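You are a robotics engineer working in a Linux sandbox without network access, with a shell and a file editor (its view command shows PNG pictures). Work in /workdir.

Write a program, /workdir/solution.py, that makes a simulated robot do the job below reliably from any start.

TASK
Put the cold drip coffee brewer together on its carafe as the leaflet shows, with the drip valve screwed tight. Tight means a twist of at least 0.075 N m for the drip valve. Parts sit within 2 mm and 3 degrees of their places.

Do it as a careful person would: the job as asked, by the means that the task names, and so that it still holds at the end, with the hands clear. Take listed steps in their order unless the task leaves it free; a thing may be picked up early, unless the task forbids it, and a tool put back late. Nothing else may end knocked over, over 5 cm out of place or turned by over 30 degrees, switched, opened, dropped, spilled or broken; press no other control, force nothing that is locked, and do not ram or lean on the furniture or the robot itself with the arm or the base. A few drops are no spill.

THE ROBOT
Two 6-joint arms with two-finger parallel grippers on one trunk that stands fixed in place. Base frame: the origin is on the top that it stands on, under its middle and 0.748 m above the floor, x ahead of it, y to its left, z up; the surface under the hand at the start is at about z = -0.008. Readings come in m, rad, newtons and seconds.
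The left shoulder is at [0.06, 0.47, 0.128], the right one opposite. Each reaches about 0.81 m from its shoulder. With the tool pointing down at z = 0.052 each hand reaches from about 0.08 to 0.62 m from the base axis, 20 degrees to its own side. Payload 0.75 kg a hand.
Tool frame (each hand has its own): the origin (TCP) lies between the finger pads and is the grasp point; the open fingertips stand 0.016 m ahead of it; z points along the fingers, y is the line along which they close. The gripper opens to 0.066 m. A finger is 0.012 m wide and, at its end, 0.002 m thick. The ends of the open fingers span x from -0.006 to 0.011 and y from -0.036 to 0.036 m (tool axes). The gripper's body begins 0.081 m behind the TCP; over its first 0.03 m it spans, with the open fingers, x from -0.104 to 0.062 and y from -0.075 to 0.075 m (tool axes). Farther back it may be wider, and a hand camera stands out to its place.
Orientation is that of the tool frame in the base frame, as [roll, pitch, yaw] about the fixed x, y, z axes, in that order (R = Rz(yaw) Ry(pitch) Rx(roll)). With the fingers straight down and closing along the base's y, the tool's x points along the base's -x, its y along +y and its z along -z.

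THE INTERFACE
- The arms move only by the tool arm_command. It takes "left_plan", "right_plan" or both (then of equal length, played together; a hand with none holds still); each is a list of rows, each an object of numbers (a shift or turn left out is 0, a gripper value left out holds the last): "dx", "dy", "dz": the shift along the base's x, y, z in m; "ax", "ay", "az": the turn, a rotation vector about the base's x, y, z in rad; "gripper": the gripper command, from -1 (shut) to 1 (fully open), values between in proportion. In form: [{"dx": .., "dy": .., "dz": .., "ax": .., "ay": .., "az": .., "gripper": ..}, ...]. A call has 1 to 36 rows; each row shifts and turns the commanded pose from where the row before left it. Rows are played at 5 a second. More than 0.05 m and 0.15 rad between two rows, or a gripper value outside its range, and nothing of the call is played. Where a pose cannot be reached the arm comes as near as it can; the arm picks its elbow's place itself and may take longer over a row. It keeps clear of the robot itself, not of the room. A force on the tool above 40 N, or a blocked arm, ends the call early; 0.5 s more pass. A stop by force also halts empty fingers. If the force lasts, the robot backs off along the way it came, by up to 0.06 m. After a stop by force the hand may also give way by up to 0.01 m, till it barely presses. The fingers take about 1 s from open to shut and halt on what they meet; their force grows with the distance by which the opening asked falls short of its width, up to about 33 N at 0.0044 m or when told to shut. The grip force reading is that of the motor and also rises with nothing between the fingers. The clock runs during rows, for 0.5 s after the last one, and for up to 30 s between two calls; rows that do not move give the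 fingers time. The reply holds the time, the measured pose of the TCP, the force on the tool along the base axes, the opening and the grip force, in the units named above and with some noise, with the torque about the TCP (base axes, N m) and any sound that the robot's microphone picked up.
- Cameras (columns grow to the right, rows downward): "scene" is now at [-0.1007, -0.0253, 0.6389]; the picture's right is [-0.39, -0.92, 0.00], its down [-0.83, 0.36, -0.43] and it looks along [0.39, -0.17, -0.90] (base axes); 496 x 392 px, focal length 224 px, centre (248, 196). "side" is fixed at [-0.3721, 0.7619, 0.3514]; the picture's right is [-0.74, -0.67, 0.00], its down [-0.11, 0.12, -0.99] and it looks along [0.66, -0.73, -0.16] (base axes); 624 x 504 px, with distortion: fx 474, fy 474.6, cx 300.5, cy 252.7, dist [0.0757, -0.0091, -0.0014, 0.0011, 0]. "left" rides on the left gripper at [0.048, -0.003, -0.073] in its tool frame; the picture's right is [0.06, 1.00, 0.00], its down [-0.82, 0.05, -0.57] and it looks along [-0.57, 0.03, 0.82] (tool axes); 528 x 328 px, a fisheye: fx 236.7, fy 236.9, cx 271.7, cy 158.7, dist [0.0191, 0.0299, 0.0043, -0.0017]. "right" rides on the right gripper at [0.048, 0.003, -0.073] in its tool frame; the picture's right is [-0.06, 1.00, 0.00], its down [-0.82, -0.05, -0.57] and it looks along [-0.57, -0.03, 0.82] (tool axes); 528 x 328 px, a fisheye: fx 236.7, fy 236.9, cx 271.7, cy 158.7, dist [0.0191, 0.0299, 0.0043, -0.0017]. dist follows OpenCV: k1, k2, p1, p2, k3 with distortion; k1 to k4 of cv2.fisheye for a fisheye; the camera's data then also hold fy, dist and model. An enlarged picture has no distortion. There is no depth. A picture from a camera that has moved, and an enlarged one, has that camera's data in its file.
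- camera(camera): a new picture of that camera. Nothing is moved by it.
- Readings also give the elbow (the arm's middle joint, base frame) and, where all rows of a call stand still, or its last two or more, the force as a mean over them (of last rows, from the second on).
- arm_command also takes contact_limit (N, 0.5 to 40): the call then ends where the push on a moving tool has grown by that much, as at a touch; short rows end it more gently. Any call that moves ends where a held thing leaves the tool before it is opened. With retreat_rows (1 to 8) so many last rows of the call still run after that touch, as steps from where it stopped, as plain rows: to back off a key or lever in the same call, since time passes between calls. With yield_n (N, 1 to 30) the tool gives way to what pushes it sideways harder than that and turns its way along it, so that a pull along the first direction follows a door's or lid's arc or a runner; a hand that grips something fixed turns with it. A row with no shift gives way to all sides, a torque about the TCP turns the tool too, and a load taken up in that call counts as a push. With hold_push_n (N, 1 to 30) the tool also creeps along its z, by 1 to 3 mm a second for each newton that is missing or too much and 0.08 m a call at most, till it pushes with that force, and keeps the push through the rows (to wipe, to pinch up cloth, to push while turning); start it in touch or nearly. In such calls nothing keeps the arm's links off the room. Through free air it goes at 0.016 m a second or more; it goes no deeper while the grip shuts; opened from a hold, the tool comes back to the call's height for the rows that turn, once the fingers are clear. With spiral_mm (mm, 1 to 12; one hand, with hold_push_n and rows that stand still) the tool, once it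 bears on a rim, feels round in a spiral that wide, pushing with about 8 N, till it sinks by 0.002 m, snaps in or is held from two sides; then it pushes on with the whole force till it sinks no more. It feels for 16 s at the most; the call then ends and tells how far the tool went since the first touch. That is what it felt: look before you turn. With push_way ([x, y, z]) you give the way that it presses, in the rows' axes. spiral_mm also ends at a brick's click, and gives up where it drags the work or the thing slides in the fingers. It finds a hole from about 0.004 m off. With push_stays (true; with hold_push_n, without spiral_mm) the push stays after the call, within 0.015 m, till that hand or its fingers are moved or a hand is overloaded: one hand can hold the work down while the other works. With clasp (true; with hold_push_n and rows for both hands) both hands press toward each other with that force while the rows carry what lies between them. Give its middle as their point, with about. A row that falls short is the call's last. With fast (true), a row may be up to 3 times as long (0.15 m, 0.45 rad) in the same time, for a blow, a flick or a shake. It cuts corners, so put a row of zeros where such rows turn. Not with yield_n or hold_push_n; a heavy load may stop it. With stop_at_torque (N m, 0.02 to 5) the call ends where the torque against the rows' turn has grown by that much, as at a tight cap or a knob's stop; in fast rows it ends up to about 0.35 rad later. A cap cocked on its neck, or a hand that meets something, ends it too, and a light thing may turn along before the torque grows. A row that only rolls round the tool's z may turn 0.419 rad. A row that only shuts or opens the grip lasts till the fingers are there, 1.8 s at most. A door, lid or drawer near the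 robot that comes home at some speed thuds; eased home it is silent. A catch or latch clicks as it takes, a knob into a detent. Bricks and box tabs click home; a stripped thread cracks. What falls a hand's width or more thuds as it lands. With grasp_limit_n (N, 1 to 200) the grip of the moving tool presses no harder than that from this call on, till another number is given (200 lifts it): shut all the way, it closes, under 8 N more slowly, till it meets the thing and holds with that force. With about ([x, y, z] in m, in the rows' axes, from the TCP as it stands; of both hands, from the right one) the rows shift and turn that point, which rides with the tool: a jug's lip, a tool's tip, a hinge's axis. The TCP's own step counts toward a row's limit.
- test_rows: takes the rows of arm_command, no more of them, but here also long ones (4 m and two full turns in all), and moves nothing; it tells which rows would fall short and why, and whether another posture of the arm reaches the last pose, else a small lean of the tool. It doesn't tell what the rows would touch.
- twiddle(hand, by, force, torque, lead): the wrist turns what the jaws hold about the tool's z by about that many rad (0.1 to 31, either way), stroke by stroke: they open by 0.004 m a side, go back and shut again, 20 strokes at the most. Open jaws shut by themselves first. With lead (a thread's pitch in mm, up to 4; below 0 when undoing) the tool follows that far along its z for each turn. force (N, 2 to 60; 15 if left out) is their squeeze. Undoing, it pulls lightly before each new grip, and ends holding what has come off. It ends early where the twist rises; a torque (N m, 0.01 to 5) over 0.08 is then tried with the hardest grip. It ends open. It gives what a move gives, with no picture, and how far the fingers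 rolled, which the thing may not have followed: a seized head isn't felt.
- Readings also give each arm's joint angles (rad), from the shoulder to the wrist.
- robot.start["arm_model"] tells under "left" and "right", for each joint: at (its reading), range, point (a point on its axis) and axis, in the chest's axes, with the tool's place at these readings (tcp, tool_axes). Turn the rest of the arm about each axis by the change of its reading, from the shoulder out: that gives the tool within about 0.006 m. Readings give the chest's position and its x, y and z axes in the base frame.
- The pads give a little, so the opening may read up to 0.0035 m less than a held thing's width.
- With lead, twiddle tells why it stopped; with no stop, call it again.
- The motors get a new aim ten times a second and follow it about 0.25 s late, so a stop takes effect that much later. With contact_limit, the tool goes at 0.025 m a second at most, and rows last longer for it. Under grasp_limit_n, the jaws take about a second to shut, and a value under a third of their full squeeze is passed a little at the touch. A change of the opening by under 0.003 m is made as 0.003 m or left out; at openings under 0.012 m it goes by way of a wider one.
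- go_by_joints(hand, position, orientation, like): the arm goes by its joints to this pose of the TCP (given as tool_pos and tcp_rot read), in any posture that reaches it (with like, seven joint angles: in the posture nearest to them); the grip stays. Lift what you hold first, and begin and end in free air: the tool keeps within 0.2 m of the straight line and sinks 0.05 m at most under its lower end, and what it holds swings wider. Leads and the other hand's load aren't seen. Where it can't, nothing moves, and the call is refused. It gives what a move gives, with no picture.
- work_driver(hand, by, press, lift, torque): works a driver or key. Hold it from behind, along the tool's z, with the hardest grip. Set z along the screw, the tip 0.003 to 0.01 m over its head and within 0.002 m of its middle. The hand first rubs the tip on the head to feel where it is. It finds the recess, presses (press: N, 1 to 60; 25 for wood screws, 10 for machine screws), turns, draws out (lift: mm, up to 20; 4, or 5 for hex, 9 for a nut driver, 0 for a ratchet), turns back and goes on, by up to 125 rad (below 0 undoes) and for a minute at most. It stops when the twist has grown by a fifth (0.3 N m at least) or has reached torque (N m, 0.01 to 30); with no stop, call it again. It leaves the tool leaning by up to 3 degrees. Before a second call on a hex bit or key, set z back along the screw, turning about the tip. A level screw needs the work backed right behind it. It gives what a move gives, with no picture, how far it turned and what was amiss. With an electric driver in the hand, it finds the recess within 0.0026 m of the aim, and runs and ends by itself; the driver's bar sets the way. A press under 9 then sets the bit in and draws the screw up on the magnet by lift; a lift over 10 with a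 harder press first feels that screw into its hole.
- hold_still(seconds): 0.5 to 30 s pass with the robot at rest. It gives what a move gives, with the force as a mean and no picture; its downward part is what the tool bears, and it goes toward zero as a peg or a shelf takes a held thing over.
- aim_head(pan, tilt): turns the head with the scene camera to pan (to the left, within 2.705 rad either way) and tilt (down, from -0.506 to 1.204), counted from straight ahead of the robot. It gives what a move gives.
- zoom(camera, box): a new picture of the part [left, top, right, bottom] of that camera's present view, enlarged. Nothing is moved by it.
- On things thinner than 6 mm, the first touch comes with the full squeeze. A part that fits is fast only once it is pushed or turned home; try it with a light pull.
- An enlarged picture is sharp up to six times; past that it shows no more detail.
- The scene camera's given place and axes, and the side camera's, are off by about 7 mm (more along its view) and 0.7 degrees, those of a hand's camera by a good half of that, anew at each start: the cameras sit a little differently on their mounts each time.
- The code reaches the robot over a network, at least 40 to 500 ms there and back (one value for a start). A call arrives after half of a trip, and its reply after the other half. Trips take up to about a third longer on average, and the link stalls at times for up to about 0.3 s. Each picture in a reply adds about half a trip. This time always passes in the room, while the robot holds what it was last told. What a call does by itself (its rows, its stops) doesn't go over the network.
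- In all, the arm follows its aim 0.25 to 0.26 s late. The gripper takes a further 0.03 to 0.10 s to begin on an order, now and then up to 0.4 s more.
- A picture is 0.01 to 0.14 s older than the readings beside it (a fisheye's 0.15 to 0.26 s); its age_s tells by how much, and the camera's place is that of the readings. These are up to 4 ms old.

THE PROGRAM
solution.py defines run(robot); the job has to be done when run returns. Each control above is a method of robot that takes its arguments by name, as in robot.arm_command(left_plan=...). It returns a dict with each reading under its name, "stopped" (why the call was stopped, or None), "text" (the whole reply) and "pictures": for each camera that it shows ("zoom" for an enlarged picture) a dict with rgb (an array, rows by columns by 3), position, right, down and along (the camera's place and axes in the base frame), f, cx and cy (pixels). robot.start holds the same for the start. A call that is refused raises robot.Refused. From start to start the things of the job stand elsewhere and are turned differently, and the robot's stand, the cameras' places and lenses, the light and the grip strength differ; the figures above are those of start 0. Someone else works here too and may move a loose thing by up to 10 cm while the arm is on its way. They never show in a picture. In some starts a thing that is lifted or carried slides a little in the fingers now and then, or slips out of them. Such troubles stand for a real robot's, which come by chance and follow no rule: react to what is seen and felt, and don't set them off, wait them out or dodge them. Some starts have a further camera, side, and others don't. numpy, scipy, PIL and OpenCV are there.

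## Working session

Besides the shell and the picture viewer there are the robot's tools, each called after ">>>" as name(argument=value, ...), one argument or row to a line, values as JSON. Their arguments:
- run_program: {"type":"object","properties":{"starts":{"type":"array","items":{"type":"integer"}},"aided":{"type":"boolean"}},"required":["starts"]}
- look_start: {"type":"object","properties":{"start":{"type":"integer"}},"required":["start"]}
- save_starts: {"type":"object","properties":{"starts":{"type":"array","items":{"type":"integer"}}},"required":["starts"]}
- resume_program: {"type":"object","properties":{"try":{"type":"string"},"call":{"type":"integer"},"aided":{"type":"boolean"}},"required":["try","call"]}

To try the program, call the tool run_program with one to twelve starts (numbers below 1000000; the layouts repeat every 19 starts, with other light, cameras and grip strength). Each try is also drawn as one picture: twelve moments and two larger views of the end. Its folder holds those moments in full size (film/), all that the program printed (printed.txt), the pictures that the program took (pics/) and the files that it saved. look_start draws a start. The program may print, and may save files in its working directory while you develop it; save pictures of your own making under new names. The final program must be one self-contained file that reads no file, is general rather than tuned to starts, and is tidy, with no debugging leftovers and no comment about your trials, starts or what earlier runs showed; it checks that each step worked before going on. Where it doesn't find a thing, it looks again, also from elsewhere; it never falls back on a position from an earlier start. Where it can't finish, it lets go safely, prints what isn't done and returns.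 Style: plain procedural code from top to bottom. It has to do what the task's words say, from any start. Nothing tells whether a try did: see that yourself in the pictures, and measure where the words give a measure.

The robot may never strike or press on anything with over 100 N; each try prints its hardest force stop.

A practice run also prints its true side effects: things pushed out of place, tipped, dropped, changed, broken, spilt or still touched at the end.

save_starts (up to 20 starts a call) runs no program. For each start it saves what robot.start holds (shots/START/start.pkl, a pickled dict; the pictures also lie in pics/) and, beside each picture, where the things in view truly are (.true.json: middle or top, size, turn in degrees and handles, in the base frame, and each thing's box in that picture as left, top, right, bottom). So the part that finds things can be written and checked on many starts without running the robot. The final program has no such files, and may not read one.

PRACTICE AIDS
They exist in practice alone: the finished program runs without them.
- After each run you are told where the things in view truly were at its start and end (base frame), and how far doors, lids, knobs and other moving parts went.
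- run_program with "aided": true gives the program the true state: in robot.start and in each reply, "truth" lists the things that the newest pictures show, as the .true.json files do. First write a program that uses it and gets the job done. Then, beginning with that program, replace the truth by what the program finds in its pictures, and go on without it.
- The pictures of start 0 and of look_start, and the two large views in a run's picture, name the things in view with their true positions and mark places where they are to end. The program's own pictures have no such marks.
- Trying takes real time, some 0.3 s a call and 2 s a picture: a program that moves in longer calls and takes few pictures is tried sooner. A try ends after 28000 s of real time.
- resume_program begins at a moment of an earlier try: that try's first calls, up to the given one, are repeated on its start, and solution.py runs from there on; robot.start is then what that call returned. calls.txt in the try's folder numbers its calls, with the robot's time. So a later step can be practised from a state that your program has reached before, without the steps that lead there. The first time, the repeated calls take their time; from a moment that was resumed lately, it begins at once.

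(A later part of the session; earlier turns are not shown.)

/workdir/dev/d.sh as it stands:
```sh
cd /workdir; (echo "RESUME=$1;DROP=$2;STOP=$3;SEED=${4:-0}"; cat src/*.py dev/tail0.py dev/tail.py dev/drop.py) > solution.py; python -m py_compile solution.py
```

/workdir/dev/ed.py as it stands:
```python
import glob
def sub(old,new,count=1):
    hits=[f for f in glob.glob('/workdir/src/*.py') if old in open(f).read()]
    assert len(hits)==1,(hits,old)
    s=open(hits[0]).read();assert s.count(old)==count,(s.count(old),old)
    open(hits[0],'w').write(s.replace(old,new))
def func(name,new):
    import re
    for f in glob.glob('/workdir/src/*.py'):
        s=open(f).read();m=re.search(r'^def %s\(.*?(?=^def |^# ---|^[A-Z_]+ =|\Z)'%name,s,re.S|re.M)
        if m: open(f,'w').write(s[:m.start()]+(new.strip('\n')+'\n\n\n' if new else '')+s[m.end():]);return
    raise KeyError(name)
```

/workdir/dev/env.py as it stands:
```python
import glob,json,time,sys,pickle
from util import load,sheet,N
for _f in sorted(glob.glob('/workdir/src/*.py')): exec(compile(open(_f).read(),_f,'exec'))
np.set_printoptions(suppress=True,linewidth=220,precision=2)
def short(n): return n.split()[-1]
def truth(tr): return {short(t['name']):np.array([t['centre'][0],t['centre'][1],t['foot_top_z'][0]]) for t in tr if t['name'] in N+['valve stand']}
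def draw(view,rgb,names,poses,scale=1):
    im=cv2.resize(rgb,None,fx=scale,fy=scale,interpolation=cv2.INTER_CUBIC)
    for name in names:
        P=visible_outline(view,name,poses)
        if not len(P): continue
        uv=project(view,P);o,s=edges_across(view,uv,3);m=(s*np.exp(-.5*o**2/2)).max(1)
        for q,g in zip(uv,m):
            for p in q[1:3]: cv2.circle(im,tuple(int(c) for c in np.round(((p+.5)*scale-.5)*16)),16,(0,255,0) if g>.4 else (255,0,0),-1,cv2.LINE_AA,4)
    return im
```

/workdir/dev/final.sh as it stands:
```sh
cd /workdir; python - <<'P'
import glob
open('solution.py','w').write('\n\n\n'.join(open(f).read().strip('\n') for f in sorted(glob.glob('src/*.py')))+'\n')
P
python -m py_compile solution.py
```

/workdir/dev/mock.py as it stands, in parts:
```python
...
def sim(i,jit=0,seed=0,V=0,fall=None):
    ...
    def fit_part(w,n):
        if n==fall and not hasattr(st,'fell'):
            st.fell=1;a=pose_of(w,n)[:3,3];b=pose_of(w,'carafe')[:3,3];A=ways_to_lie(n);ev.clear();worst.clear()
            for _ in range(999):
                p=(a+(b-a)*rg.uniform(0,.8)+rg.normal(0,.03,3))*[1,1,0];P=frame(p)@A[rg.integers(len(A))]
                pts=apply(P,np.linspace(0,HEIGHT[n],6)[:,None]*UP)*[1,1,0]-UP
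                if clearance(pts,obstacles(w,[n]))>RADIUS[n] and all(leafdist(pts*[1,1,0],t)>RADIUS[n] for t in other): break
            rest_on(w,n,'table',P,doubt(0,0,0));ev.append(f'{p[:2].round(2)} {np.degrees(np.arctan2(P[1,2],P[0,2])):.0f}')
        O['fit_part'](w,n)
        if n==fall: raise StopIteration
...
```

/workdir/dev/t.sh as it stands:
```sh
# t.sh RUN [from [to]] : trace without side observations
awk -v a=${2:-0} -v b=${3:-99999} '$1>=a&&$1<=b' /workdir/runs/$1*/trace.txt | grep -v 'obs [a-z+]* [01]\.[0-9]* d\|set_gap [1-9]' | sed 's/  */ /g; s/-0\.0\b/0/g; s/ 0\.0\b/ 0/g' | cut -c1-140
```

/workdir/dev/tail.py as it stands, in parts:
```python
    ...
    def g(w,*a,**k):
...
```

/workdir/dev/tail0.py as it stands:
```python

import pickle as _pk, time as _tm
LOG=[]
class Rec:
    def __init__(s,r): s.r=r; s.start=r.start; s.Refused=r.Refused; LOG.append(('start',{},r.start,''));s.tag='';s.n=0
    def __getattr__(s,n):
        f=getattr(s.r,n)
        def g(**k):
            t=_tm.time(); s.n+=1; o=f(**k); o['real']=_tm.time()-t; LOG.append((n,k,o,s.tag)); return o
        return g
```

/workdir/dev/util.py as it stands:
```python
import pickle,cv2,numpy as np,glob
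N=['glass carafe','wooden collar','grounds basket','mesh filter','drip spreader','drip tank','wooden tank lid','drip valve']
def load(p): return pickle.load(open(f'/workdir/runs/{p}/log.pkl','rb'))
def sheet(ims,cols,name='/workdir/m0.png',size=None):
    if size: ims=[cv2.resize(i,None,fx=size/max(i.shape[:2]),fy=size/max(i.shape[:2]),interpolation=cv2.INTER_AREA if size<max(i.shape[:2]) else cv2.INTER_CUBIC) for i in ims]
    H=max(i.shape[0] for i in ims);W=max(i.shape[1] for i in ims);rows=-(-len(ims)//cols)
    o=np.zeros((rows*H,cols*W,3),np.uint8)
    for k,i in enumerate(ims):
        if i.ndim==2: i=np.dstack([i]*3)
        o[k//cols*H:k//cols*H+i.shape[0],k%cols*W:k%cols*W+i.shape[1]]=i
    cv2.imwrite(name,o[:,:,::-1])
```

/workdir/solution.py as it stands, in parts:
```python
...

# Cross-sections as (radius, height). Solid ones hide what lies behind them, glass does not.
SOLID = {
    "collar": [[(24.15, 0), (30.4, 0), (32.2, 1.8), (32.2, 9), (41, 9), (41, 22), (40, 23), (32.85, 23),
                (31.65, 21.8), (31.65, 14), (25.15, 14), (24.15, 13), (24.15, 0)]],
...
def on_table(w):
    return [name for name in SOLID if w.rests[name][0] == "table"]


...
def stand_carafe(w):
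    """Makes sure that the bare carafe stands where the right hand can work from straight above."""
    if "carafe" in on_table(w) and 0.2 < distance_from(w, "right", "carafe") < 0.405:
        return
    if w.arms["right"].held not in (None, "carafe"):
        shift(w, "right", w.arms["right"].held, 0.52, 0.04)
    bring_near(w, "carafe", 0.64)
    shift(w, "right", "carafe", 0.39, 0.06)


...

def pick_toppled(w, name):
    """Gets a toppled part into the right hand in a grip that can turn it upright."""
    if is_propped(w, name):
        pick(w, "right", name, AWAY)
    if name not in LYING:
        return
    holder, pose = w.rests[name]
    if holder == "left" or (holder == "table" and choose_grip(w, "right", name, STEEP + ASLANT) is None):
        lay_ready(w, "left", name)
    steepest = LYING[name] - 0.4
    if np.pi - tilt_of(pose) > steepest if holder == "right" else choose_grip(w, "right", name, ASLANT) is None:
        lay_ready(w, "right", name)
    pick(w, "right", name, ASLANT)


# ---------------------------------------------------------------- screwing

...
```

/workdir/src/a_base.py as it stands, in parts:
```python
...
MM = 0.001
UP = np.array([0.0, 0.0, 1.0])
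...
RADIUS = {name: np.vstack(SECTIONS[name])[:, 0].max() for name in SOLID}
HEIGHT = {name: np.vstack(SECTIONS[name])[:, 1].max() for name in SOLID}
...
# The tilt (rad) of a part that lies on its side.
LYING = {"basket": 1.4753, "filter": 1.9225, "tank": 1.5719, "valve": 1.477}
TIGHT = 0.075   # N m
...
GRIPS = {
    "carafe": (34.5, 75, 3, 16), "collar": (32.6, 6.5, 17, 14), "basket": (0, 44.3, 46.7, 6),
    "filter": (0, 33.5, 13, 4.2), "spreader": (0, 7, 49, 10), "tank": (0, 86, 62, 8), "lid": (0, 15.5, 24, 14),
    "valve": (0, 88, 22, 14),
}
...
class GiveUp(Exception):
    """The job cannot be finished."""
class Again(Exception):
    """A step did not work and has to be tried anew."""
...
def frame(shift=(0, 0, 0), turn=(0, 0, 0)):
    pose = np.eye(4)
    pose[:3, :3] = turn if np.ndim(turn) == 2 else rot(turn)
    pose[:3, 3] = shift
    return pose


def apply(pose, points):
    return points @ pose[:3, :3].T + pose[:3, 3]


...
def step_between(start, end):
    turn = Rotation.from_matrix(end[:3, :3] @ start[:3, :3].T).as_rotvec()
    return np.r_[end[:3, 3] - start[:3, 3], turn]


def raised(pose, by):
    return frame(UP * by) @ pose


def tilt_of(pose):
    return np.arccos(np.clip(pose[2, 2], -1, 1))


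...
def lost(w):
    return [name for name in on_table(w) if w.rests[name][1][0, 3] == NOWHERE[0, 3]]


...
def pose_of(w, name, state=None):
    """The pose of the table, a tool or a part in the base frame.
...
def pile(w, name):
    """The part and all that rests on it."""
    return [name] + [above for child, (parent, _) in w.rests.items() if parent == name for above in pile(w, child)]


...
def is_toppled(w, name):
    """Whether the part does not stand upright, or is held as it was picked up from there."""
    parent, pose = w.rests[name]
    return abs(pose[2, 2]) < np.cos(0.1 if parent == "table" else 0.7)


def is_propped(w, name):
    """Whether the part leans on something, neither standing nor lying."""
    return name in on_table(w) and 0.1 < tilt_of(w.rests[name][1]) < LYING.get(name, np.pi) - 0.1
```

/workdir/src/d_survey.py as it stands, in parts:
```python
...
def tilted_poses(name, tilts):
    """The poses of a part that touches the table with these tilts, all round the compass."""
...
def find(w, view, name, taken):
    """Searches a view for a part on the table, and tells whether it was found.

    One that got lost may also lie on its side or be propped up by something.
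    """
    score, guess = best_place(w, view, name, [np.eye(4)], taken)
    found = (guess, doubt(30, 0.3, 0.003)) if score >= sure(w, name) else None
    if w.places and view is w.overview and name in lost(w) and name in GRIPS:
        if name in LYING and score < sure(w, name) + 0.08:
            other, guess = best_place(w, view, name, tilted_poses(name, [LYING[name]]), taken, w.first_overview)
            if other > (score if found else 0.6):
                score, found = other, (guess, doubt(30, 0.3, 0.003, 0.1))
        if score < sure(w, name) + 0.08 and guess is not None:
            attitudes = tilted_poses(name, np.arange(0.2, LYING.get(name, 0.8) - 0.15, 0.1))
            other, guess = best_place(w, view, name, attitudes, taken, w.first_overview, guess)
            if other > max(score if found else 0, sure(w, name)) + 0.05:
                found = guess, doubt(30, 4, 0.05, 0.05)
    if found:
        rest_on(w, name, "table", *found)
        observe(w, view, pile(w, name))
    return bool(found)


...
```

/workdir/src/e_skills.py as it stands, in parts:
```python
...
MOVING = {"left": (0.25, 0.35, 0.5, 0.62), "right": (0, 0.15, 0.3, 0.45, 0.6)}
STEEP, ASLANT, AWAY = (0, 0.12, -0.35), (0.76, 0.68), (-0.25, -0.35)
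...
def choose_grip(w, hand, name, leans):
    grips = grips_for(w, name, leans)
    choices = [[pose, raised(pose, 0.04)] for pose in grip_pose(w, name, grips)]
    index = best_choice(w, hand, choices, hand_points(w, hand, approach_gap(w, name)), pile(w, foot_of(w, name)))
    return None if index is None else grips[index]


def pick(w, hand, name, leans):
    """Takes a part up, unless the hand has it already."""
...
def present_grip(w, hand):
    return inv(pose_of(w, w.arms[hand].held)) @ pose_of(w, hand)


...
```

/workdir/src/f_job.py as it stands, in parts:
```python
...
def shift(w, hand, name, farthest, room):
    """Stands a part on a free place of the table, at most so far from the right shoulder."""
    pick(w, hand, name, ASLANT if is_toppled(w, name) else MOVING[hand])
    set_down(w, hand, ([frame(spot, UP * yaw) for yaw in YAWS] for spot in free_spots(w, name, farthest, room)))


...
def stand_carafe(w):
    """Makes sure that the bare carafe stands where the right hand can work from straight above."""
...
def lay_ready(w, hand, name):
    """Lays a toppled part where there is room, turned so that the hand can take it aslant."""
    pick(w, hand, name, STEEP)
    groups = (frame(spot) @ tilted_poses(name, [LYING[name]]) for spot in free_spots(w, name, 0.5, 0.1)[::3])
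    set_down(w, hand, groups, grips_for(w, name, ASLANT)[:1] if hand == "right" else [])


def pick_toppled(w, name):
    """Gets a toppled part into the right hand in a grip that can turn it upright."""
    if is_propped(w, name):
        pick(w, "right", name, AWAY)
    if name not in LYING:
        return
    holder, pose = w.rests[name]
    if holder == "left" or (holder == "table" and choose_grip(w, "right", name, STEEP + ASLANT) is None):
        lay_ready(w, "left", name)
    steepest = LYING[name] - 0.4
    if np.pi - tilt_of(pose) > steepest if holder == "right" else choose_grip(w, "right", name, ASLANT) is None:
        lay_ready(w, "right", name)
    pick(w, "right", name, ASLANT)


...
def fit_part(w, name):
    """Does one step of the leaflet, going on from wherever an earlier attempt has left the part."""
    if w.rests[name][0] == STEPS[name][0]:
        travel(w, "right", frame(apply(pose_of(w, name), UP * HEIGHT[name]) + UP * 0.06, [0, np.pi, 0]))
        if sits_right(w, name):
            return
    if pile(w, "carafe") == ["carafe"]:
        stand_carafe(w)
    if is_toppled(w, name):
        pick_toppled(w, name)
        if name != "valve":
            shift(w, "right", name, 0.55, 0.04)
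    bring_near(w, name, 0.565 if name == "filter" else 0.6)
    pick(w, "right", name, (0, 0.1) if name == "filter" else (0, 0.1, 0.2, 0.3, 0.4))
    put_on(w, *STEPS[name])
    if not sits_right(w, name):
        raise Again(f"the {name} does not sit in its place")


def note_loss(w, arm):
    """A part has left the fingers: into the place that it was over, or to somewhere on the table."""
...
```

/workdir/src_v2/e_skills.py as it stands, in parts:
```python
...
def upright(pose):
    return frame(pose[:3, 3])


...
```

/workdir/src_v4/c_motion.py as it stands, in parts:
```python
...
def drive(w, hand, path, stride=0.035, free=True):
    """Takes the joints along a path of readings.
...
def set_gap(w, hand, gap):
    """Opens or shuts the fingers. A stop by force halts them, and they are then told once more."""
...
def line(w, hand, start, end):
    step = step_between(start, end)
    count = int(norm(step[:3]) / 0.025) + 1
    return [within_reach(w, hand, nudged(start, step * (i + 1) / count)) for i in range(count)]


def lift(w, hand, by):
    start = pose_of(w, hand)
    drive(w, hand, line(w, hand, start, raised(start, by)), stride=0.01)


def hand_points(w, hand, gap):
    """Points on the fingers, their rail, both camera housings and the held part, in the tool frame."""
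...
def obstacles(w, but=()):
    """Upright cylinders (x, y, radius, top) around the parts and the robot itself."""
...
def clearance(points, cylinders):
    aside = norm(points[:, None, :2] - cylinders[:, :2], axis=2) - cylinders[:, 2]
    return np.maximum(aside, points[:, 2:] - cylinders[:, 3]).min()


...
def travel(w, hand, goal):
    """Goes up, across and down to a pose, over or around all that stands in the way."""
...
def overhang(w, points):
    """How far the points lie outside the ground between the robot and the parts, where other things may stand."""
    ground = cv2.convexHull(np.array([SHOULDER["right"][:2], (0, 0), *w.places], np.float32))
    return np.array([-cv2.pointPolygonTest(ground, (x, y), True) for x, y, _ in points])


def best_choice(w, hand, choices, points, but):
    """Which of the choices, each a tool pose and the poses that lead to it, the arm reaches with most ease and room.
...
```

>>> resume_program(
  try="039_start59",
  call=353,
)

```text
start 59: the program ran to its end; ended at 971 s after 197 calls; force stops 0; side effects: none; picture: runs/042_start59/film.png
truly, at the start (base frame, m): glass carafe middle [0.377, -0.047, 0.041], turned 129.0 degrees; wooden collar middle [0.257, 0.088, 0.01], turned -109.0 degrees; grounds basket middle [0.445, 0.076, 0.024], turned 142.0 degrees; mesh filter middle [0.148, 0.23, 0.018], turned 52.0 degrees; drip spreader middle [0.352, 0.193, 0.007], turned 22.0 degrees; drip tank middle [0.424, -0.203, 0.051], turned -100.0 degrees; wooden tank lid middle [0.144, -0.088, 0.011], turned -71.0 degrees; drip valve middle [0.254, -0.232, 0.054], turned 81.0 degrees; valve stand middle [0.255, -0.232, 0.021], turned -99.0 degrees; small orange button middle [0.343, 0.316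, 0.011], turned 86.0 degrees; small black button middle [0.282, 0.321, 0.011], turned 86.0 degrees; ball top middle [0.431, 0.303, 0.023], turned 86.0 degrees; small black button middle [0.347, 0.377, 0.011], turned 86.0 degrees; small orange button middle [0.287, 0.382, 0.011], turned 86.0 degrees; dust washer middle [0.436, 0.369, 0.019], turned 86.0 degrees; peg board middle [0.436, 0.367, 0.011], turned -94.0 degrees
truly, at the end (base frame, m): glass carafe middle [0.122, -0.229, 0.041], turned 132.0 degrees; wooden collar middle [0.123, -0.229, 0.087], turned -101.0 degrees; grounds basket middle [0.123, -0.229, 0.075], turned 147.0 degrees; mesh filter middle [0.123, -0.23, 0.072], turned 18.0 degrees; drip spreader middle [0.123, -0.228, 0.104], turned -9.0 degrees; drip tank middle [0.123, -0.229, 0.142], turned -127.0 degrees; wooden tank lid middle [0.123, -0.228, 0.201], turned -85.0 degrees; drip valve middle [0.123, -0.229, 0.182], turned 96.0 degrees; small black button middle [0.291, 0.443, 0.011], turned 86.0 degrees; small orange button middle [0.287, 0.382, 0.011], turned 86.0 degrees; tea set leaflet middle [0.426, -0.585, 0.131], turned -94.0 degrees; small black button middle [0.352, 0.438, 0.011], turned 86.0 degrees; small black button middle [0.347, 0.377, 0.011], turned 86.0 degrees; small black button middle [0.282, 0.321, 0.011], turned 86.0 degrees; small orange button middle [0.343, 0.316, 0.011], turned 86.0 degrees; shaft sleeve middle [0.44, 0.427, 0.021], turned 86.0 degrees
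The brewer is put together and its valve is tight.
real 731 s, calls 466 s
```

```bash
cd /workdir && sh dev/t.sh 042 0 62; cd dev; export OMP_NUM_THREADS=1 OPENBLAS_NUM_THREADS=1; python3 - <<'P'
from env import *
TOP={"basket": ((23.35, 1.9), (27, 40)), "filter": ((19.6, 2.9), (6.5, 38.6)), "tank": ((31.1, 12.1), (31, 106)),"valve": ((3, 2), (11, 87))}
for n,c in TOP.items():
    (r0,z0),(r1,z1)=np.array(c)*MM
    old=frame(turn=[0,np.arctan2(z1-z0,r1-r0),0])@frame([-(r0+r1)/2,0,-(z0+z1)/2]);new=tilted_poses(n,[LYING[n]])
    print(n,len(new),step_between(old,new[0])*1000)
for n in GRIPS: print(n,len(tilted_poses(n,np.arange(0.2, LYING.get(n, 0.8) - 0.15, 0.1))),end=' ')
P
sed -i 's/A=ways_to_lie(n)/A=tilted_poses(n,[LYING[n]])/' mock.py; grep -l "test drop" ../runs/*/trace.txt; grep -h "search" ../runs/03[5-8]*/trace.txt ../runs/02[6-9]*/trace.txt ../runs/03[01]*/trace.txt | sed 's/  */ /g' | head -30
```

```text
 2 STEP ('fit_part', 'tank')
 2 survey
 15 search tank 1 scene 0.47 [516 -230]
 15 search tank 67 scene 0.47 [494 -222]
 15 search tank 585 scene 0.87 [489 -218]
 15 search carafe 1 scene 0.79 [116 -224]
 15 pick right tank
 15 get_to_know right
 16 travel [220 -230 240][0.1 -1.1 -0.3][-0.2 0.1 -0.1] n=1
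 17 obs right 0.94 [4.4 -3.9 -1.2 -0.2 2.5 3.2]
 18 travel [259 -238 200][0.7 0.9 0.9][0 -0.3 0] n=1
 19 obs right 0.94 [4.3 -3.8 -1.3 -0.4 4.0 4.1]
 20 travel [199 -198 170][-0.7 0 1.1][0.1 0.1 0] n=1
 21 obs right 0.95 [4.1 -3.9 -1.5 -1.3 7.5 4.3]
 22 travel [534 -235 181][0.2 0.1 1.0][0.3 0 -0.1] n=1
 23 obs tank 0.75 0.75 d [0.4 3.1 -4.1] on table [492.2 -217.9 17.0] ax [31.1 -12.6]
 24 settle [-0.2 -1.3 1.2][0.0 0 -0.1] n=1
 25 obs tank 0.76 0.76 d [-0.1 0.3 -0.1] on table [492.3 -217.6 17.0] ax [31.2 -12.7]
 26 settle [0.1 -0.6 -0.2][-0.1 0 -0.1] n=1
 34 lower [0.7 -0.4 -1.2][-0.2 0.1 0.1] n=8
 35 set_gap 0->60.8 n=1
 36 obs tank 0.72 0.72 d [-0.1 0.2 -0.2] on right [-4.9 0 -1.5] ax [44.0 0.3]
 38 obs tank 0.74 0.74 d [0.0 0 0] on right [-4.9 0 -1.5] ax [44.0 0.3]
 38 pick right tank
 38 shift right tank
 38 pick right tank
 38 set_down right
 39 travel [403 -200 133][-0.6 0.4 0.5][0.2 0.2 0] n=1
 40 obs tank 0.72 0.72 d [0 0 0] on right [-4.9 0 -1.5] ax [44.0 0.3]
 41 settle [-1.5 0.1 -0.2][0.0 -0.1 -0.6] n=1
 45 lower [0.5 0.9 0.5][0.1 -0.2 0.1] n=4
 45 let_go right
 48 obs tank 0.65 0.65 d [0.8 0 -0.5] on table [405.3 -209.8 0] ax [0.1 0]
 48 pick right tank
 48 get_to_know right
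 49 travel [408 -207 164][-0.1 -0.3 0.5][-0.6 0 0.1] n=1
 50 obs tank 0.74 0.74 d [-1.8 -0.8 -0.3] on table [405.0 -209.9 0] ax [0.2 -0.1]
 51 settle [0.9 0 0.4][0 -0.2 -0.1] n=1
 52 obs tank 0.75 0.75 d [0.7 0.1 0] on table [405.4 -209.9 0] ax [0.2 -0.1]
 54 settle [-0.4 -0.7 -1.1][-0.3 0.1 -0.2] n=2
 59 lower [0.9 -0.8 0.4][-0.1 -0.3 -0.1] n=5
 60 set_gap 0->60.5 n=1
 61 obs tank 0.78 0.78 d [-0.2 -0.6 -0.2] on right [0.4 0.2 0.6] ax [-0.4 -0.9]
basket 33 [-2.63  0.    0.    0.    0.01  0.  ]
filter 24 [-3.79  0.    0.03  0.    0.01  0.  ]
tank 67 [6.02 0.   0.   0.   0.04 0.  ]
valve 65 [-6.31  0.    0.    0.    0.04  0.  ]
carafe 105 collar 53 basket 258 filter 303 spreader 32 tank 585 lid 39 valve 505 1105 search stand 1 scene 0.85 [364 -212]
1105 search carafe 1 scene 0.74 [126 -146]
1752 search stand 1 scene 0.85 [364 -212]
1752 search carafe 1 scene 0.74 [132 -150]
 258 search tank 1 scene 0.64 [-28 600]
 258 search tank 67 scene 0.83 [319 -15]
 388 search valve 1 scene 0.63 [-10 -44]
 388 search valve 65 scene 0.74 [513 40]
 401 search valve 1 scene 0.58 [338 -286]
 401 search valve 65 scene 0.69 [483 -127]
 414 search valve 1 scene 0.60 [-10 36]
 414 search valve 65 scene 0.73 [459 -281]
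 416 search valve 1 right 0.66 [300 -522]
 416 search valve 65 right 0.66 [460 -243]
 418 search valve 1 right 0.54 [596 -358]
 418 search valve 65 right 0.62 [580 70]
 420 search valve 1 right 0.53 [522 -256]
 420 search valve 65 right 0.62 [387 -289]
 422 search valve 1 right 0.51 [340 -136]
 422 search valve 65 right 0.77 [255 -456]
 318 search valve 1 scene 0.74 [-10 -44]
 318 search valve 65 scene 0.66 [249 -142]
 338 search valve 1 scene 0.60 [-10 38]
 338 search valve 65 scene 0.67 [249 -142]
 358 search stand 1 scene 0.85 [166 -384]
 358 search valve 1 scene 0.66 [-6 36]
 358 search valve 65 scene 0.67 [253 -144]
 358 search carafe 1 scene 0.78 [288 -220]
 384 search valve 1 scene 0.61 [-8 -44]
 384 search valve 65 scene 0.66 [247 -146]
```

```bash
cd /workdir/dev && python3 - <<'P'
from ed import *
sub('LYING = {"basket": 1.4753,','LYING = {"carafe": 1.5708, "basket": 1.4753,')
sub('''    pick(w, hand, name, ASLANT if is_toppled(w, name) else MOVING[hand])
''','''    pick(w, hand, name, MOVING[hand])
''')
func('pick_toppled','''
def set_upright(w, name):
    """Takes a toppled part in a grip that can turn it upright, and stands it on the table if it has a foot."""
    if is_propped(w, name):
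        pick(w, "right", name, AWAY)
    holder, pose = w.rests[name]
    if holder == "left" or (holder == "table" and choose_grip(w, "right", name, STEEP + ASLANT) is None):
        lay_ready(w, "left", name)
    if holder == "right":
        awkward = name in LYING and np.pi - tilt_of(pose) > LYING[name] - 0.55
    else:
        awkward = choose_grip(w, "right", name, ASLANT) is None
    if awkward:
        lay_ready(w, "right", name)
    pick(w, "right", name, ASLANT)
    if name != "valve":
        shift(w, "right", name, 0.55, 0.04)
''')
sub('''    if pile(w, "carafe") == ["carafe"]:
        stand_carafe(w)
    if is_toppled(w, name):
        pick_toppled(w, name)
        if name != "valve":
            shift(w, "right", name, 0.55, 0.04)
''','''    for part in (name, "carafe"):
        if is_toppled(w, part):
            set_upright(w, part)
    if pile(w, "carafe") == ["carafe"]:
        stand_carafe(w)
''')
sub('''name in lost(w) and name in GRIPS:''','''name in lost(w) and name in GRIPS and pile(w, name) == [name]:''')
P
cat > drop.py <<'P'

def _drop(w):
    n=w.arms['right'].held
    if n in DROP:
        DROP.remove(n);rg=np.random.default_rng(SEED+len(DROP)+w.robot.n);g=present_grip(w,'right');pts=hand_points(w,'right',.066)
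        for _ in range(3000):
            P=frame([rg.uniform(.15,.4),rg.uniform(-.3,.05),0],UP*rg.uniform(0,7))@frame(turn=[0,rg.choice([-1,1])*(1.2 if n in ('filter','basket','carafe') else .85),0])@frame(turn=-UP*np.arctan2(-g[0,1],g[1,1]))
            P=raised(P,pose_of(w,'table')[2,3]+RADIUS[n]+.02)
            c=apply(P,UP*HEIGHT[n]/2)
            if overhang(w,[c])[0]<-.02 and clearance(c[None]-UP,obstacles(w))>.075 and best_choice(w,'right',[[P@g]],pts,[]) is not None: break
        else: return
        travel(w,'right',P@g);lift(w,'right',-.012);set_gap(w,'right',.03 if n=='carafe' else .066);note_loss(w,w.arms['right'])
        if n=='carafe':
            s=pose_of(w,'right');drive(w,'right',line(w,'right',s,s@frame(-UP*.04)),.01)
        lift(w,'right',.05);raise Again('test drop')
_put=put_on;_sd=set_down
def put_on(w,*a): _drop(w);return _put(w,*a)
def set_down(w,*a): _drop(w);return _sd(w,*a)
_kt2=keep_trying
def keep_trying(w,step,*a):
    if (a[:1] or ('screw',))[0]==STOP and not RESUME: raise GiveUp('test over')
    return _kt2(w,step,*a)
P
sh d.sh None "['carafe','basket','tank']" "'lid'"; awk 'length>120' ../src/*.py
```

```text
(no output)
```

>>> run_program(
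  starts=[60,62,64],
)

```text
start 60: the program ran to its end; ended at 500 s after 262 calls; force stops 0; side effects: none; picture: runs/043_start60/film.png
truly, at the start (base frame, m): glass carafe middle [0.343, 0.034, 0.042], turned -132.0 degrees; wooden collar middle [0.107, 0.099, 0.011], turned -92.0 degrees; grounds basket middle [0.25, -0.087, 0.026], turned 64.0 degrees; mesh filter middle [0.205, 0.195, 0.02], turned 172.0 degrees; drip spreader middle [0.133, -0.013, 0.008], turned 99.0 degrees; drip tank middle [0.407, -0.326, 0.053], turned 76.0 degrees; wooden tank lid middle [0.314, -0.173, 0.013], turned -8.0 degrees; drip valve middle [0.268, -0.31, 0.055], turned 116.0 degrees; tea set leaflet middle [0.434, -0.636, 0.132], turned -88.0 degrees; ball top middle [0.345, 0.248, 0.024], turned 92.0 degrees; small orange button middle [0.256, 0.252, 0.012], turned 92.0 degrees; valve stand middle [0.269, -0.31, 0.022], turned -64.0 degrees; dust washer middle [0.343, 0.314, 0.021], turned 92.0 degrees; small black button middle [0.195, 0.25, 0.012], turned 92.0 degrees; brewer leaflet middle [0.564, -0.099, 0.132], turned -85.0 degrees; peg board middle [0.343, 0.312, 0.012], turned -88.0 degrees
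truly, at the end (base frame, m): glass carafe middle [0.223, -0.346, 0.055], turned 21.0 degrees; wooden collar middle [0.107, 0.099, 0.011], turned -92.0 degrees; grounds basket middle [0.25, -0.087, 0.026], turned 64.0 degrees; mesh filter middle [0.205, 0.195, 0.02], turned 172.0 degrees; drip spreader middle [0.133, -0.013, 0.008], turned 99.0 degrees; drip tank middle [0.407, -0.326, 0.053], turned 76.0 degrees; wooden tank lid middle [0.314, -0.173, 0.013], turned -8.0 degrees; drip valve middle [0.27, -0.304, 0.055], turned 116.0 degrees; arcade stick case middle [0.269, 0.575, 0.045], turned -88.0 degrees; small black button middle [0.252, 0.374, 0.012], turned 92.0 degrees; shaft sleeve middle [0.341, 0.372, 0.022], turned 92.0 degrees; small black button middle [0.191, 0.372, 0.012], turned 92.0 degrees; tea set leaflet middle [0.434, -0.636, 0.132], turned -88.0 degrees; small black button middle [0.254, 0.313, 0.012], turned 92.0 degrees; dust washer middle [0.343, 0.314, 0.021], turned 92.0 degrees; small orange button middle [0.193, 0.311, 0.012], turned 92.0 degrees
Not done: fit the collar, fit the basket, fit the filter, fit the spreader, fit the tank, fit the lid, fit the valve, screw the valve tight (the carafe is not where it was).
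real 1107 s, calls 312 s

start 62: the program ran to its end; ended at 752 s after 408 calls; force stops 0; side effects: none; picture: runs/043_start62/film.png
truly, at the start (base frame, m): glass carafe middle [0.334, -0.292, 0.04], turned -135.0 degrees; wooden collar middle [0.225, 0.13, 0.009], turned -24.0 degrees; grounds basket middle [0.225, 0.016, 0.023], turned 48.0 degrees; mesh filter middle [0.201, 0.238, 0.017], turned 116.0 degrees; drip spreader middle [0.305, -0.063, 0.006], turned 66.0 degrees; drip tank middle [0.437, 0.041, 0.05], turned -5.0 degrees; wooden tank lid middle [0.151, -0.152, 0.01], turned -57.0 degrees; drip valve middle [0.193, -0.268, 0.053], turned 56.0 degrees; small black button middle [0.355, 0.395, 0.01], turned 77.0 degrees; shaft sleeve middle [0.441, 0.37, 0.02], turned 77.0 degrees; arcade stick case middle [0.423, 0.585, 0.043], turned -103.0 degrees; small black button middle [0.296, 0.408, 0.01], turned 77.0 degrees; small black button middle [0.342, 0.335, 0.01], turned 77.0 degrees; dust washer middle [0.428, 0.314, 0.018], turned 77.0 degrees; small orange button middle [0.282, 0.349, 0.01], turned 77.0 degrees; peg board middle [0.428, 0.312, 0.01], turned -103.0 degrees
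truly, at the end (base frame, m): glass carafe middle [0.334, -0.292, 0.04], turned -135.0 degrees; wooden collar middle [0.334, -0.292, 0.086], turned 143.0 degrees; grounds basket middle [0.334, -0.293, 0.074], turned 72.0 degrees; mesh filter middle [0.334, -0.293, 0.071], turned 137.0 degrees; drip spreader middle [0.335, -0.293, 0.103], turned 136.0 degrees; drip tank middle [0.334, -0.293, 0.141], turned 104.0 degrees; wooden tank lid middle [0.151, -0.152, 0.01], turned -57.0 degrees; drip valve middle [0.193, -0.268, 0.053], turned 56.0 degrees; tea set leaflet middle [0.276, -0.628, 0.13], turned -103.0 degrees; small black button middle [0.296, 0.408, 0.01], turned 77.0 degrees; small orange button middle [0.282, 0.349, 0.01], turned 77.0 degrees; small black button middle [0.355, 0.395, 0.01], turned 77.0 degrees; small black button middle [0.342, 0.335, 0.01], turned 77.0 degrees; small black button middle [0.269, 0.289, 0.01], turned 77.0 degrees; arcade stick case middle [0.423, 0.585, 0.043], turned -103.0 degrees; shaft sleeve middle [0.441, 0.37, 0.02], turned 77.0 degrees
Not done: fit the lid, fit the valve, screw the valve tight (test over).
real 956 s, calls 587 s

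start 64: the program ran to its end; ended at 762 s after 414 calls; force stops 0; side effects: none; picture: runs/043_start64/film.png
truly, at the start (base frame, m): glass carafe middle [0.329, 0.099, 0.036], turned 127.0 degrees; wooden collar middle [0.288, -0.154, 0.005], turned 127.0 degrees; grounds basket middle [0.429, -0.164, 0.02], turned 61.0 degrees; mesh filter middle [0.269, -0.03, 0.013], turned 115.0 degrees; drip spreader middle [0.392, -0.04, 0.002], turned 121.0 degrees; drip tank middle [0.412, -0.257, 0.046], turned 89.0 degrees; wooden tank lid middle [0.146, -0.078, 0.006], turned -162.0 degrees; drip valve middle [0.323, -0.265, 0.049], turned 116.0 degrees; ball top middle [0.378, 0.302, 0.018], turned 91.0 degrees; valve stand middle [0.324, -0.265, 0.016], turned -64.0 degrees; small orange button middle [0.289, 0.307, 0.006], turned 91.0 degrees; small black button middle [0.228, 0.307, 0.006], turned 91.0 degrees; dust washer middle [0.377, 0.368, 0.014], turned 91.0 degrees; small black button middle [0.288, 0.368, 0.006], turned 91.0 degrees; peg board middle [0.377, 0.366, 0.006], turned -89.0 degrees; brewer leaflet middle [0.599, -0.04, 0.126], turned -90.0 degrees
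truly, at the end (base frame, m): glass carafe middle [0.196, -0.312, 0.036], turned -26.0 degrees; wooden collar middle [0.196, -0.312, 0.082], turned 117.0 degrees; grounds basket middle [0.197, -0.311, 0.071], turned 86.0 degrees; mesh filter middle [0.196, -0.311, 0.067], turned 105.0 degrees; drip spreader middle [0.196, -0.311, 0.099], turned -28.0 degrees; drip tank middle [0.197, -0.312, 0.137], turned -76.0 degrees; wooden tank lid middle [0.146, -0.078, 0.006], turned -162.0 degrees; drip valve middle [0.323, -0.265, 0.049], turned 116.0 degrees; small black button middle [0.226, 0.429, 0.006], turned 91.0 degrees; small black button middle [0.287, 0.429, 0.006], turned 91.0 degrees; small orange button middle [0.227, 0.368, 0.006], turned 91.0 degrees; tea set leaflet middle [0.447, -0.584, 0.126], turned -89.0 degrees; small black button middle [0.288, 0.368, 0.006], turned 91.0 degrees; shaft sleeve middle [0.376, 0.426, 0.016], turned 91.0 degrees; dust washer middle [0.377, 0.368, 0.014], turned 91.0 degrees; small black button middle [0.228, 0.307, 0.006], turned 91.0 degrees
Not done: fit the lid, fit the valve, screw the valve tight (test over).
real 911 s, calls 563 s
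```

```bash
cd /workdir && for s in 62 64; do grep -h -E "search|!!|set_down" runs/043_start$s/trace.txt | sed 's/  */ /g' | tr '\n' ';'; echo; echo; done; grep -E "search|!!|set_down|obs carafe|travel" runs/043_start60/trace.txt | sed 's/  */ /g' | cut -c1-110| head -60
```

```text
 39 set_down left; 125 search basket 1 scene 0.49 [476 -222]; 125 search basket 33 scene 0.84 [201 38]; 146 set_down right; 208 set_down left; 301 set_down left; 348 search tank 1 scene 0.47 [428 -202]; 348 search tank 67 scene 0.79 [298 -136]; 365 set_down right;

 46 !! Again('test drop'); 66 search carafe 1 scene 0.67 [198 -304]; 136 search basket 1 scene 0.54 [244 -142]; 136 search basket 33 scene 0.83 [308 -153]; 156 !! Again('stopped in row 7 (right hand): the held thing left the tool; the commanded pose is now the measured one'); 178 search basket 1 scene 0.57 [238 -144]; 178 search basket 33 scene 0.79 [294 -155]; 198 set_down right; 348 search tank 1 scene 0.45 [240 -348]; 348 search tank 67 scene 0.79 [260 -154]; 372 set_down right;

 3 travel [250 470 298][-0.8 0.4 -0.4][-0.1 -0.1 0.2] n=1
 4 travel [250 -470 298][-0.3 0.0 -0.1][-0.1 -0.1 0.2] n=1
 17 obs carafe 0.65 d [-0.7 -0.4 0.3] on table [352.1 43.6 0.0] ax [0.1 0.0]
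 18 travel [252 -212 240][-1.7 0.4 0.5][0.0 0.2 -0.2] n=1
 20 travel [290 -221 200][-0.0 0.1 1.8][0.2 -0.1 0.2] n=1
 22 travel [232 -178 170][0.6 -0.5 0.7][-0.0 0.0 -0.0] n=1
 24 travel [316 29 140][1.8 -2.2 5.7][0.7 -0.5 -0.1] n=1
 25 obs carafe 0.67 0.66 d [-4.6 -0.5 -1.7] on table [349.3 38.0 0.1] ax [0.1 0.0]
 27 obs carafe 0.67 0.67 d [-0.1 -0.1 0.1] on table [349.2 37.9 0.1] ax [0.1 0.0]
 34 obs carafe 0.64 0.64 d [0.5 -1.5 -0.0] on right [0.7 -34.1 0.0] ax [-8.2 0.4]
 36 obs carafe 0.64 0.64 d [-0.6 -0.1 -0.1] on right [0.7 -33.9 0.2] ax [-8.1 0.1]
 38 travel [92 -246 97][-3.8 2.8 1.1][0.4 0.1 -0.4] n=2
 42 !! Again('test drop')
 49 travel [250 -470 298][-0.6 -0.7 -0.3][-0.2 0.3 0.2] n=1
 62 search carafe 1 scene 0.30 [540 -208]
 62 search carafe 54 scene 0.27 [179 -254]
 62 search carafe 469 scene 0.70 [181 -254]
 62 obs carafe 0.70 d [-1.4 -0.6 -0.5] on table [180.1 -254.5 35.2] ax [-49.8 -6.6]
 63 travel [114 -228 172][3.0 -0.9 0.7][0.4 -0.5 -0.4] n=1
 64 obs carafe 0.67 0.67 d [0.3 0.2 -1.1] on table [180.3 -254.7 34.6] ax [-49.8 -6.6]
 66 obs carafe 0.62 0.62 d [-0.4 -0.2 -0.3] on table [180.0 -254.9 34.4] ax [-49.8 -6.5]
 73 !! Again('the fingers met something over the carafe')
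 81 travel [250 -470 298][0.3 -0.7 -2.1][-0.1 0.3 0.2] n=1
 94 obs carafe 0.67 d [1.5 -3.8 0.7] on table [179.9 -258.9 35.1] ax [-49.7 -7.2]
 95 travel [114 -234 171][-0.2 -0.8 3.6][0.0 -0.1 0.2] n=1
 96 obs carafe 0.61 0.60 d [1.7 -3.4 0.1] on table [181.0 -260.3 34.7] ax [-49.7 -7.4]
 98 obs carafe 0.59 0.59 d [0.0 -1.1 -0.1] on table [180.8 -261.1 34.5] ax [-49.6 -7.5]
 107 !! Again('the fingers met something over the carafe')
 114 travel [250 -470 298][0.7 -0.4 -0.4][0.1 -0.0 -0.2] n=1
 127 search collar 1 scene 0.77 [114 108]
 127 search lid 1 scene 0.82 [328 -164]
 127 search spreader 1 scene 0.94 [142 0]
 127 search basket 1 scene 0.78 [260 -74]
 127 search tank 1 scene 0.86 [414 -316]
 127 search stand 1 scene 0.91 [280 -302]
 127 search filter 1 scene 0.92 [214 206]
 127 search carafe 1 scene 0.30 [544 -202]
 127 search carafe 54 scene 0.30 [181 -255]
 127 search carafe 469 scene 0.71 [186 -255]
 127 obs carafe 0.71 d [0.6 -2.5 -0.5] on table [187.4 -257.3 35.1] ax [-48.8 -12.1]
 128 travel [257 -258 240][2.5 -1.1 1.4][-0.0 -0.0 -0.4] n=1
 130 travel [294 -272 200][-0.2 0.3 -1.3][-0.2 0.4 -0.4] n=1
 132 travel [241 -223 170][-1.5 1.8 -1.2][-0.1 0.2 0.3] n=1
 134 travel [115 -243 170][0.9 -0.8 -2.1][-0.1 -0.2 0.0] n=1
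 135 obs carafe 0.66 0.66 d [-0.2 -1.5 0.6] on table [184.5 -263.1 33.1] ax [-48.8 -11.8]
 137 obs carafe 0.66 0.66 d [-0.4 0.1 -0.0] on table [184.2 -263.2 33.1] ax [-48.8 -11.8]
 144 !! Again('the fingers met something over the carafe')
 152 travel [250 -470 298][-2.2 0.8 1.4][-0.0 0.2 -0.0] n=1
 165 obs carafe 0.13 d [0.0 0.0 0.0] on table [184.2 -263.2 33.1] ax [-48.8 -11.8]
 165 search carafe 1 scene 0.29 [262 -148]
 166 travel [115 -244 170][2.7 -1.0 -0.8][0.1 -0.0 -0.1] n=1
 167 obs carafe 0.08 0.21 d [0.0 0.0 0.0] on table [184.3 -263.2 33.1] ax [-48.8 -11.8]
 167 !! Again('the carafe is not where it was')
 172 travel [250 -470 298][0.0 2.1 2.5][0.1 0.2 -0.5] n=1
 185 search carafe 1 scene 0.30 [540 -208]
 185 search carafe 54 scene 0.35 [202 -266]
 185 search carafe 469 scene 0.73 [189 -283]
 185 obs carafe 0.73 d [3.7 -0.6 3.1] on table [192.6 -283.2 36.3] ax [-42.4 -27.0]
 186 travel [121 -287 173][-0.2 2.4 -0.7][0.2 -0.3 0.6] n=1
 187 obs carafe 0.65 0.65 d [1.2 -1.4 -2.5] on table [193.9 -283.7 34.3] ax [-42.4 -26.9]
```

View /workdir/runs/043_start60/film.png

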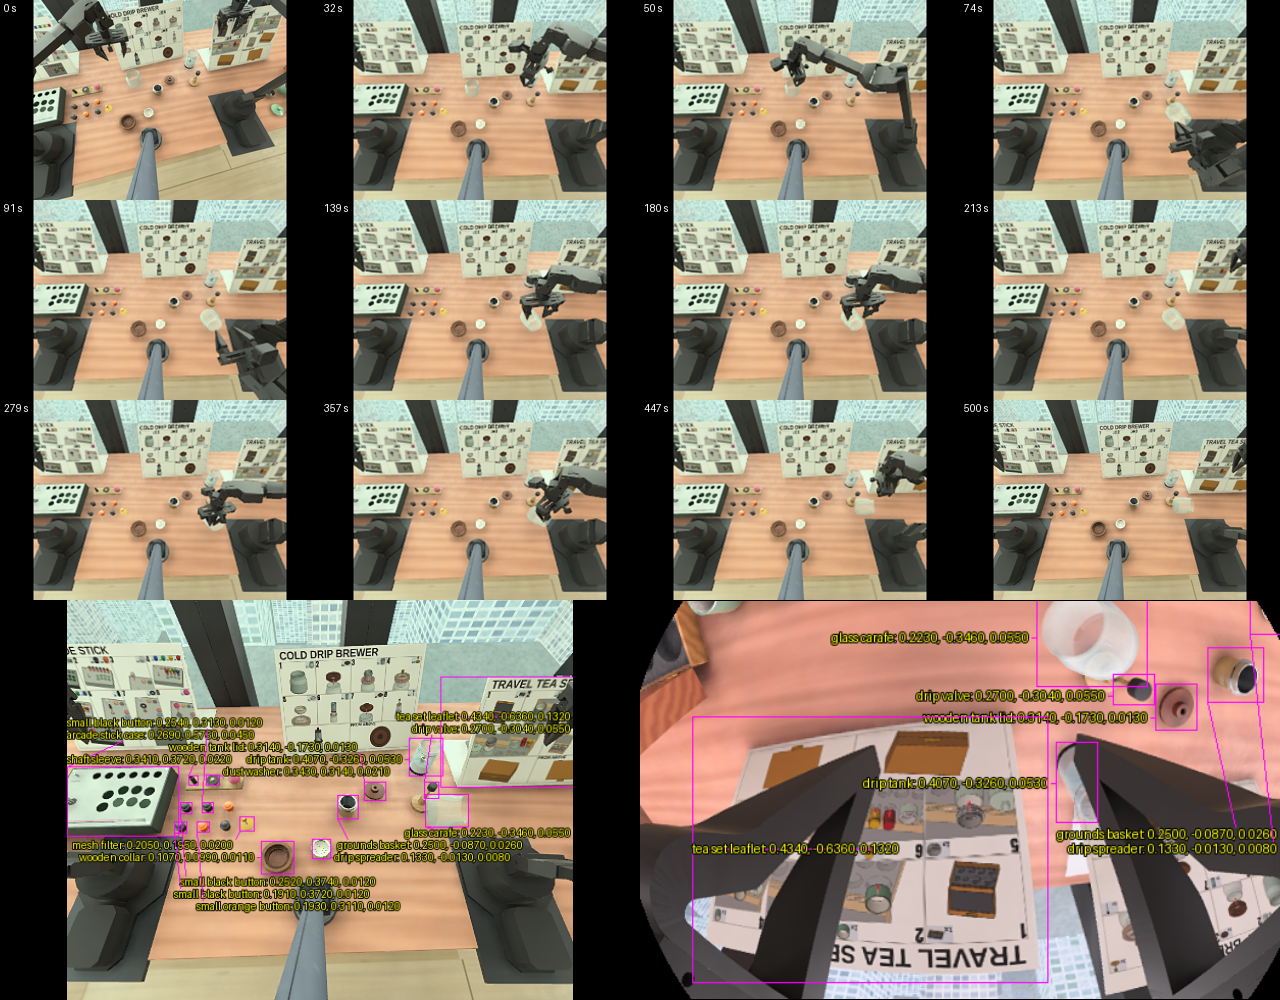

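```bash
cd /workdir/dev && python3 - <<'P'
from ed import *
sub('LYING = {"carafe": 1.5708, "basket": 1.4753,','LYING = {"basket": 1.4753,')
func('set_upright','''
def pick_toppled(w, name):
    """Gets a tall part that has toppled into the right hand, in a grip that can turn it upright."""
    if is_propped(w, name):
        pick(w, "right", name, AWAY)
    holder, pose = w.rests[name]
    if holder == "left" or (holder == "table" and choose_grip(w, "right", name, STEEP + ASLANT) is None):
        lay_ready(w, "left", name)
    if holder == "right":
        awkward = np.pi - tilt_of(pose) > LYING[name] - 0.55
    else:
        awkward = choose_grip(w, "right", name, ASLANT) is None
    if awkward:
        lay_ready(w, "right", name)
    pick(w, "right", name, ASLANT)
''')
sub('''    for part in (name, "carafe"):
        if is_toppled(w, part):
            set_upright(w, part)
    if pile(w, "carafe") == ["carafe"]:
        stand_carafe(w)
''','''    if pile(w, "carafe") == ["carafe"]:
        stand_carafe(w)
    if is_toppled(w, name):
        if name in LYING:
            pick_toppled(w, name)
        if name != "valve":
            shift(w, "right", name, 0.55, 0.04)
''')
sub('''    if "carafe" in on_table(w) and 0.2 < distance''','''    if "carafe" in on_table(w) and not is_toppled(w, "carafe") and 0.2 < distance''')
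sub('''# Cross-sections as (radius, height). Solid ones hide what lies behind them, glass does not.
''','''# Cross-sections as (radius, height). Solid ones hide what lies behind them, glass does not.
# The parts are searched for in this order, so that the spreader cannot be taken for the basket's rim.
''')
P
sh final.sh; cd /workdir; awk 'length>120' solution.py; python3 -m pyflakes solution.py 2>&1 | head; diff final_v4.py solution.py | grep -c '^[<>]'; wc -l solution.py; cp solution.py final_v5.py; rm -rf src_v5; cp -r src src_v5; sed -n '/^def tilted_poses/,/^def views_of_table/p' solution.py
```

```text
python3.13: No module named pyflakes
109
1425 solution.py
def tilted_poses(name, tilts):
    """The poses of a part that touches the table with these tilts, all round the compass."""
    poses, step, middle = [], 0.01 / max(HEIGHT[name], RADIUS[name]), HEIGHT[name] / 2
    for tilt in tilts:
        height = max((np.vstack(SECTIONS[name]) - [0, middle]) @ [np.sin(tilt), -np.cos(tilt)])
        tilted = frame(UP * height, [0, tilt, 0]) @ frame(-UP * middle)
        poses += [frame(turn=UP * heading) @ tilted for heading in np.arange(0, 2 * np.pi, step / np.sin(tilt))]
    return poses


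def best_place(w, view, name, attitudes, taken, earlier=None, near=None):
    """Searches the table, or only near a pose, for the part with what rests on it. Gives the best score and pose.

    Places on the picture's border are left out, since any round thing there would match the arc that shows.
    If there is an earlier view from the same place, only what is new since then counts.
    """
    names = pile(w, name)
    group = {n: inv(pose_of(w, name)) @ pose_of(w, n) for n in names}
    table = inv(camera_of(w, view)) @ pose_of(w, "table")
    patches = np.mgrid[0:0.57:0.08, -0.6:0.61:0.08, 0:1].reshape(3, -1).T
    if near is not None:
        patches = patches[norm((patches - apply(near, UP * HEIGHT[name] / 2))[:, :2], axis=1) < 0.09]
    shifts = np.mgrid[-0.04:0.04:0.002, -0.04:0.04:0.002, 0:1].reshape(3, -1).T
    occupied = OWN_BODY + [(*pose_of(w, other)[:2, 3], 0.8 * (RADIUS[other] + RADIUS[name])) for other in taken]
    moves, rough = (shifts @ table[:3, :3].T)[:, None], []
    for patch in patches[overhang(w, patches) < 0.2] if w.places else patches:
        free = np.all([norm((patch + shifts)[:, :2] - disc[:2], axis=1) > disc[2] for disc in occupied], axis=0)
        footprint = apply(table, patch + around(RADIUS[name], YAWS[::3], HEIGHT[name] / 2))
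        free &= in_picture(view, project(view, footprint + moves)).all(1)
        for place in frame(patch) @ attitudes if free.any() else []:
            pieces, _ = outline_and_motion(view, names, {n: table @ place @ group[n] for n in names})
            if len(pieces) >= 25:
                old = np.maximum(rough_scores(earlier, pieces, moves), 0) if earlier else 0
                scores = free * (rough_scores(view, pieces, moves) - old)
                rough.append((scores.max(), frame(shifts[scores.argmax()]) @ place))
    own_doubt = doubt(1, 1, 0.015, 0.04 * tilt_of(attitudes[0])) if near is None else doubt(1, 3, 0.05, 0.05)
    prior = np.kron(np.ones((len(names),) * 2), np.diag(np.square(doubt(8, 8, 0))))
    prior += np.diag(np.square(own_doubt * len(names)))
    fits = [(0.0, None)]
    for _, place in sorted(rough, key=lambda r: -r[0])[:4]:
        poses = {n: table @ place @ group[n] for n in names}
        fits.append((refine(view, names, poses, prior, np.zeros(len(prior)))[0], place))
    return max(fits, key=lambda fit: fit[0])


def find(w, view, name, taken):
    """Searches a view for a part on the table, and tells whether it was found.

    One that got lost may also lie on its side or be propped up by something.
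    """
    score, guess = best_place(w, view, name, [np.eye(4)], taken)
    found = (guess, doubt(30, 0.3, 0.003)) if score >= sure(w, name) else None
    if w.places and view is w.overview and name in lost(w) and name in GRIPS and pile(w, name) == [name]:
        if name in LYING and score < sure(w, name) + 0.08:
            other, guess = best_place(w, view, name, tilted_poses(name, [LYING[name]]), taken, w.first_overview)
            if other > (score if found else 0.6):
                score, found = other, (guess, doubt(30, 0.3, 0.003, 0.1))
        if score < sure(w, name) + 0.08 and guess is not None:
            attitudes = tilted_poses(name, np.arange(0.2, LYING.get(name, 0.8) - 0.15, 0.1))
            other, guess = best_place(w, view, name, attitudes, taken, w.first_overview, guess)
            if other > max(score if found else 0, sure(w, name)) + 0.05:
                found = guess, doubt(30, 4, 0.05, 0.05)
    if found:
        rest_on(w, name, "table", *found)
        observe(w, view, pile(w, name))
    return bool(found)


def views_of_table(w):
```

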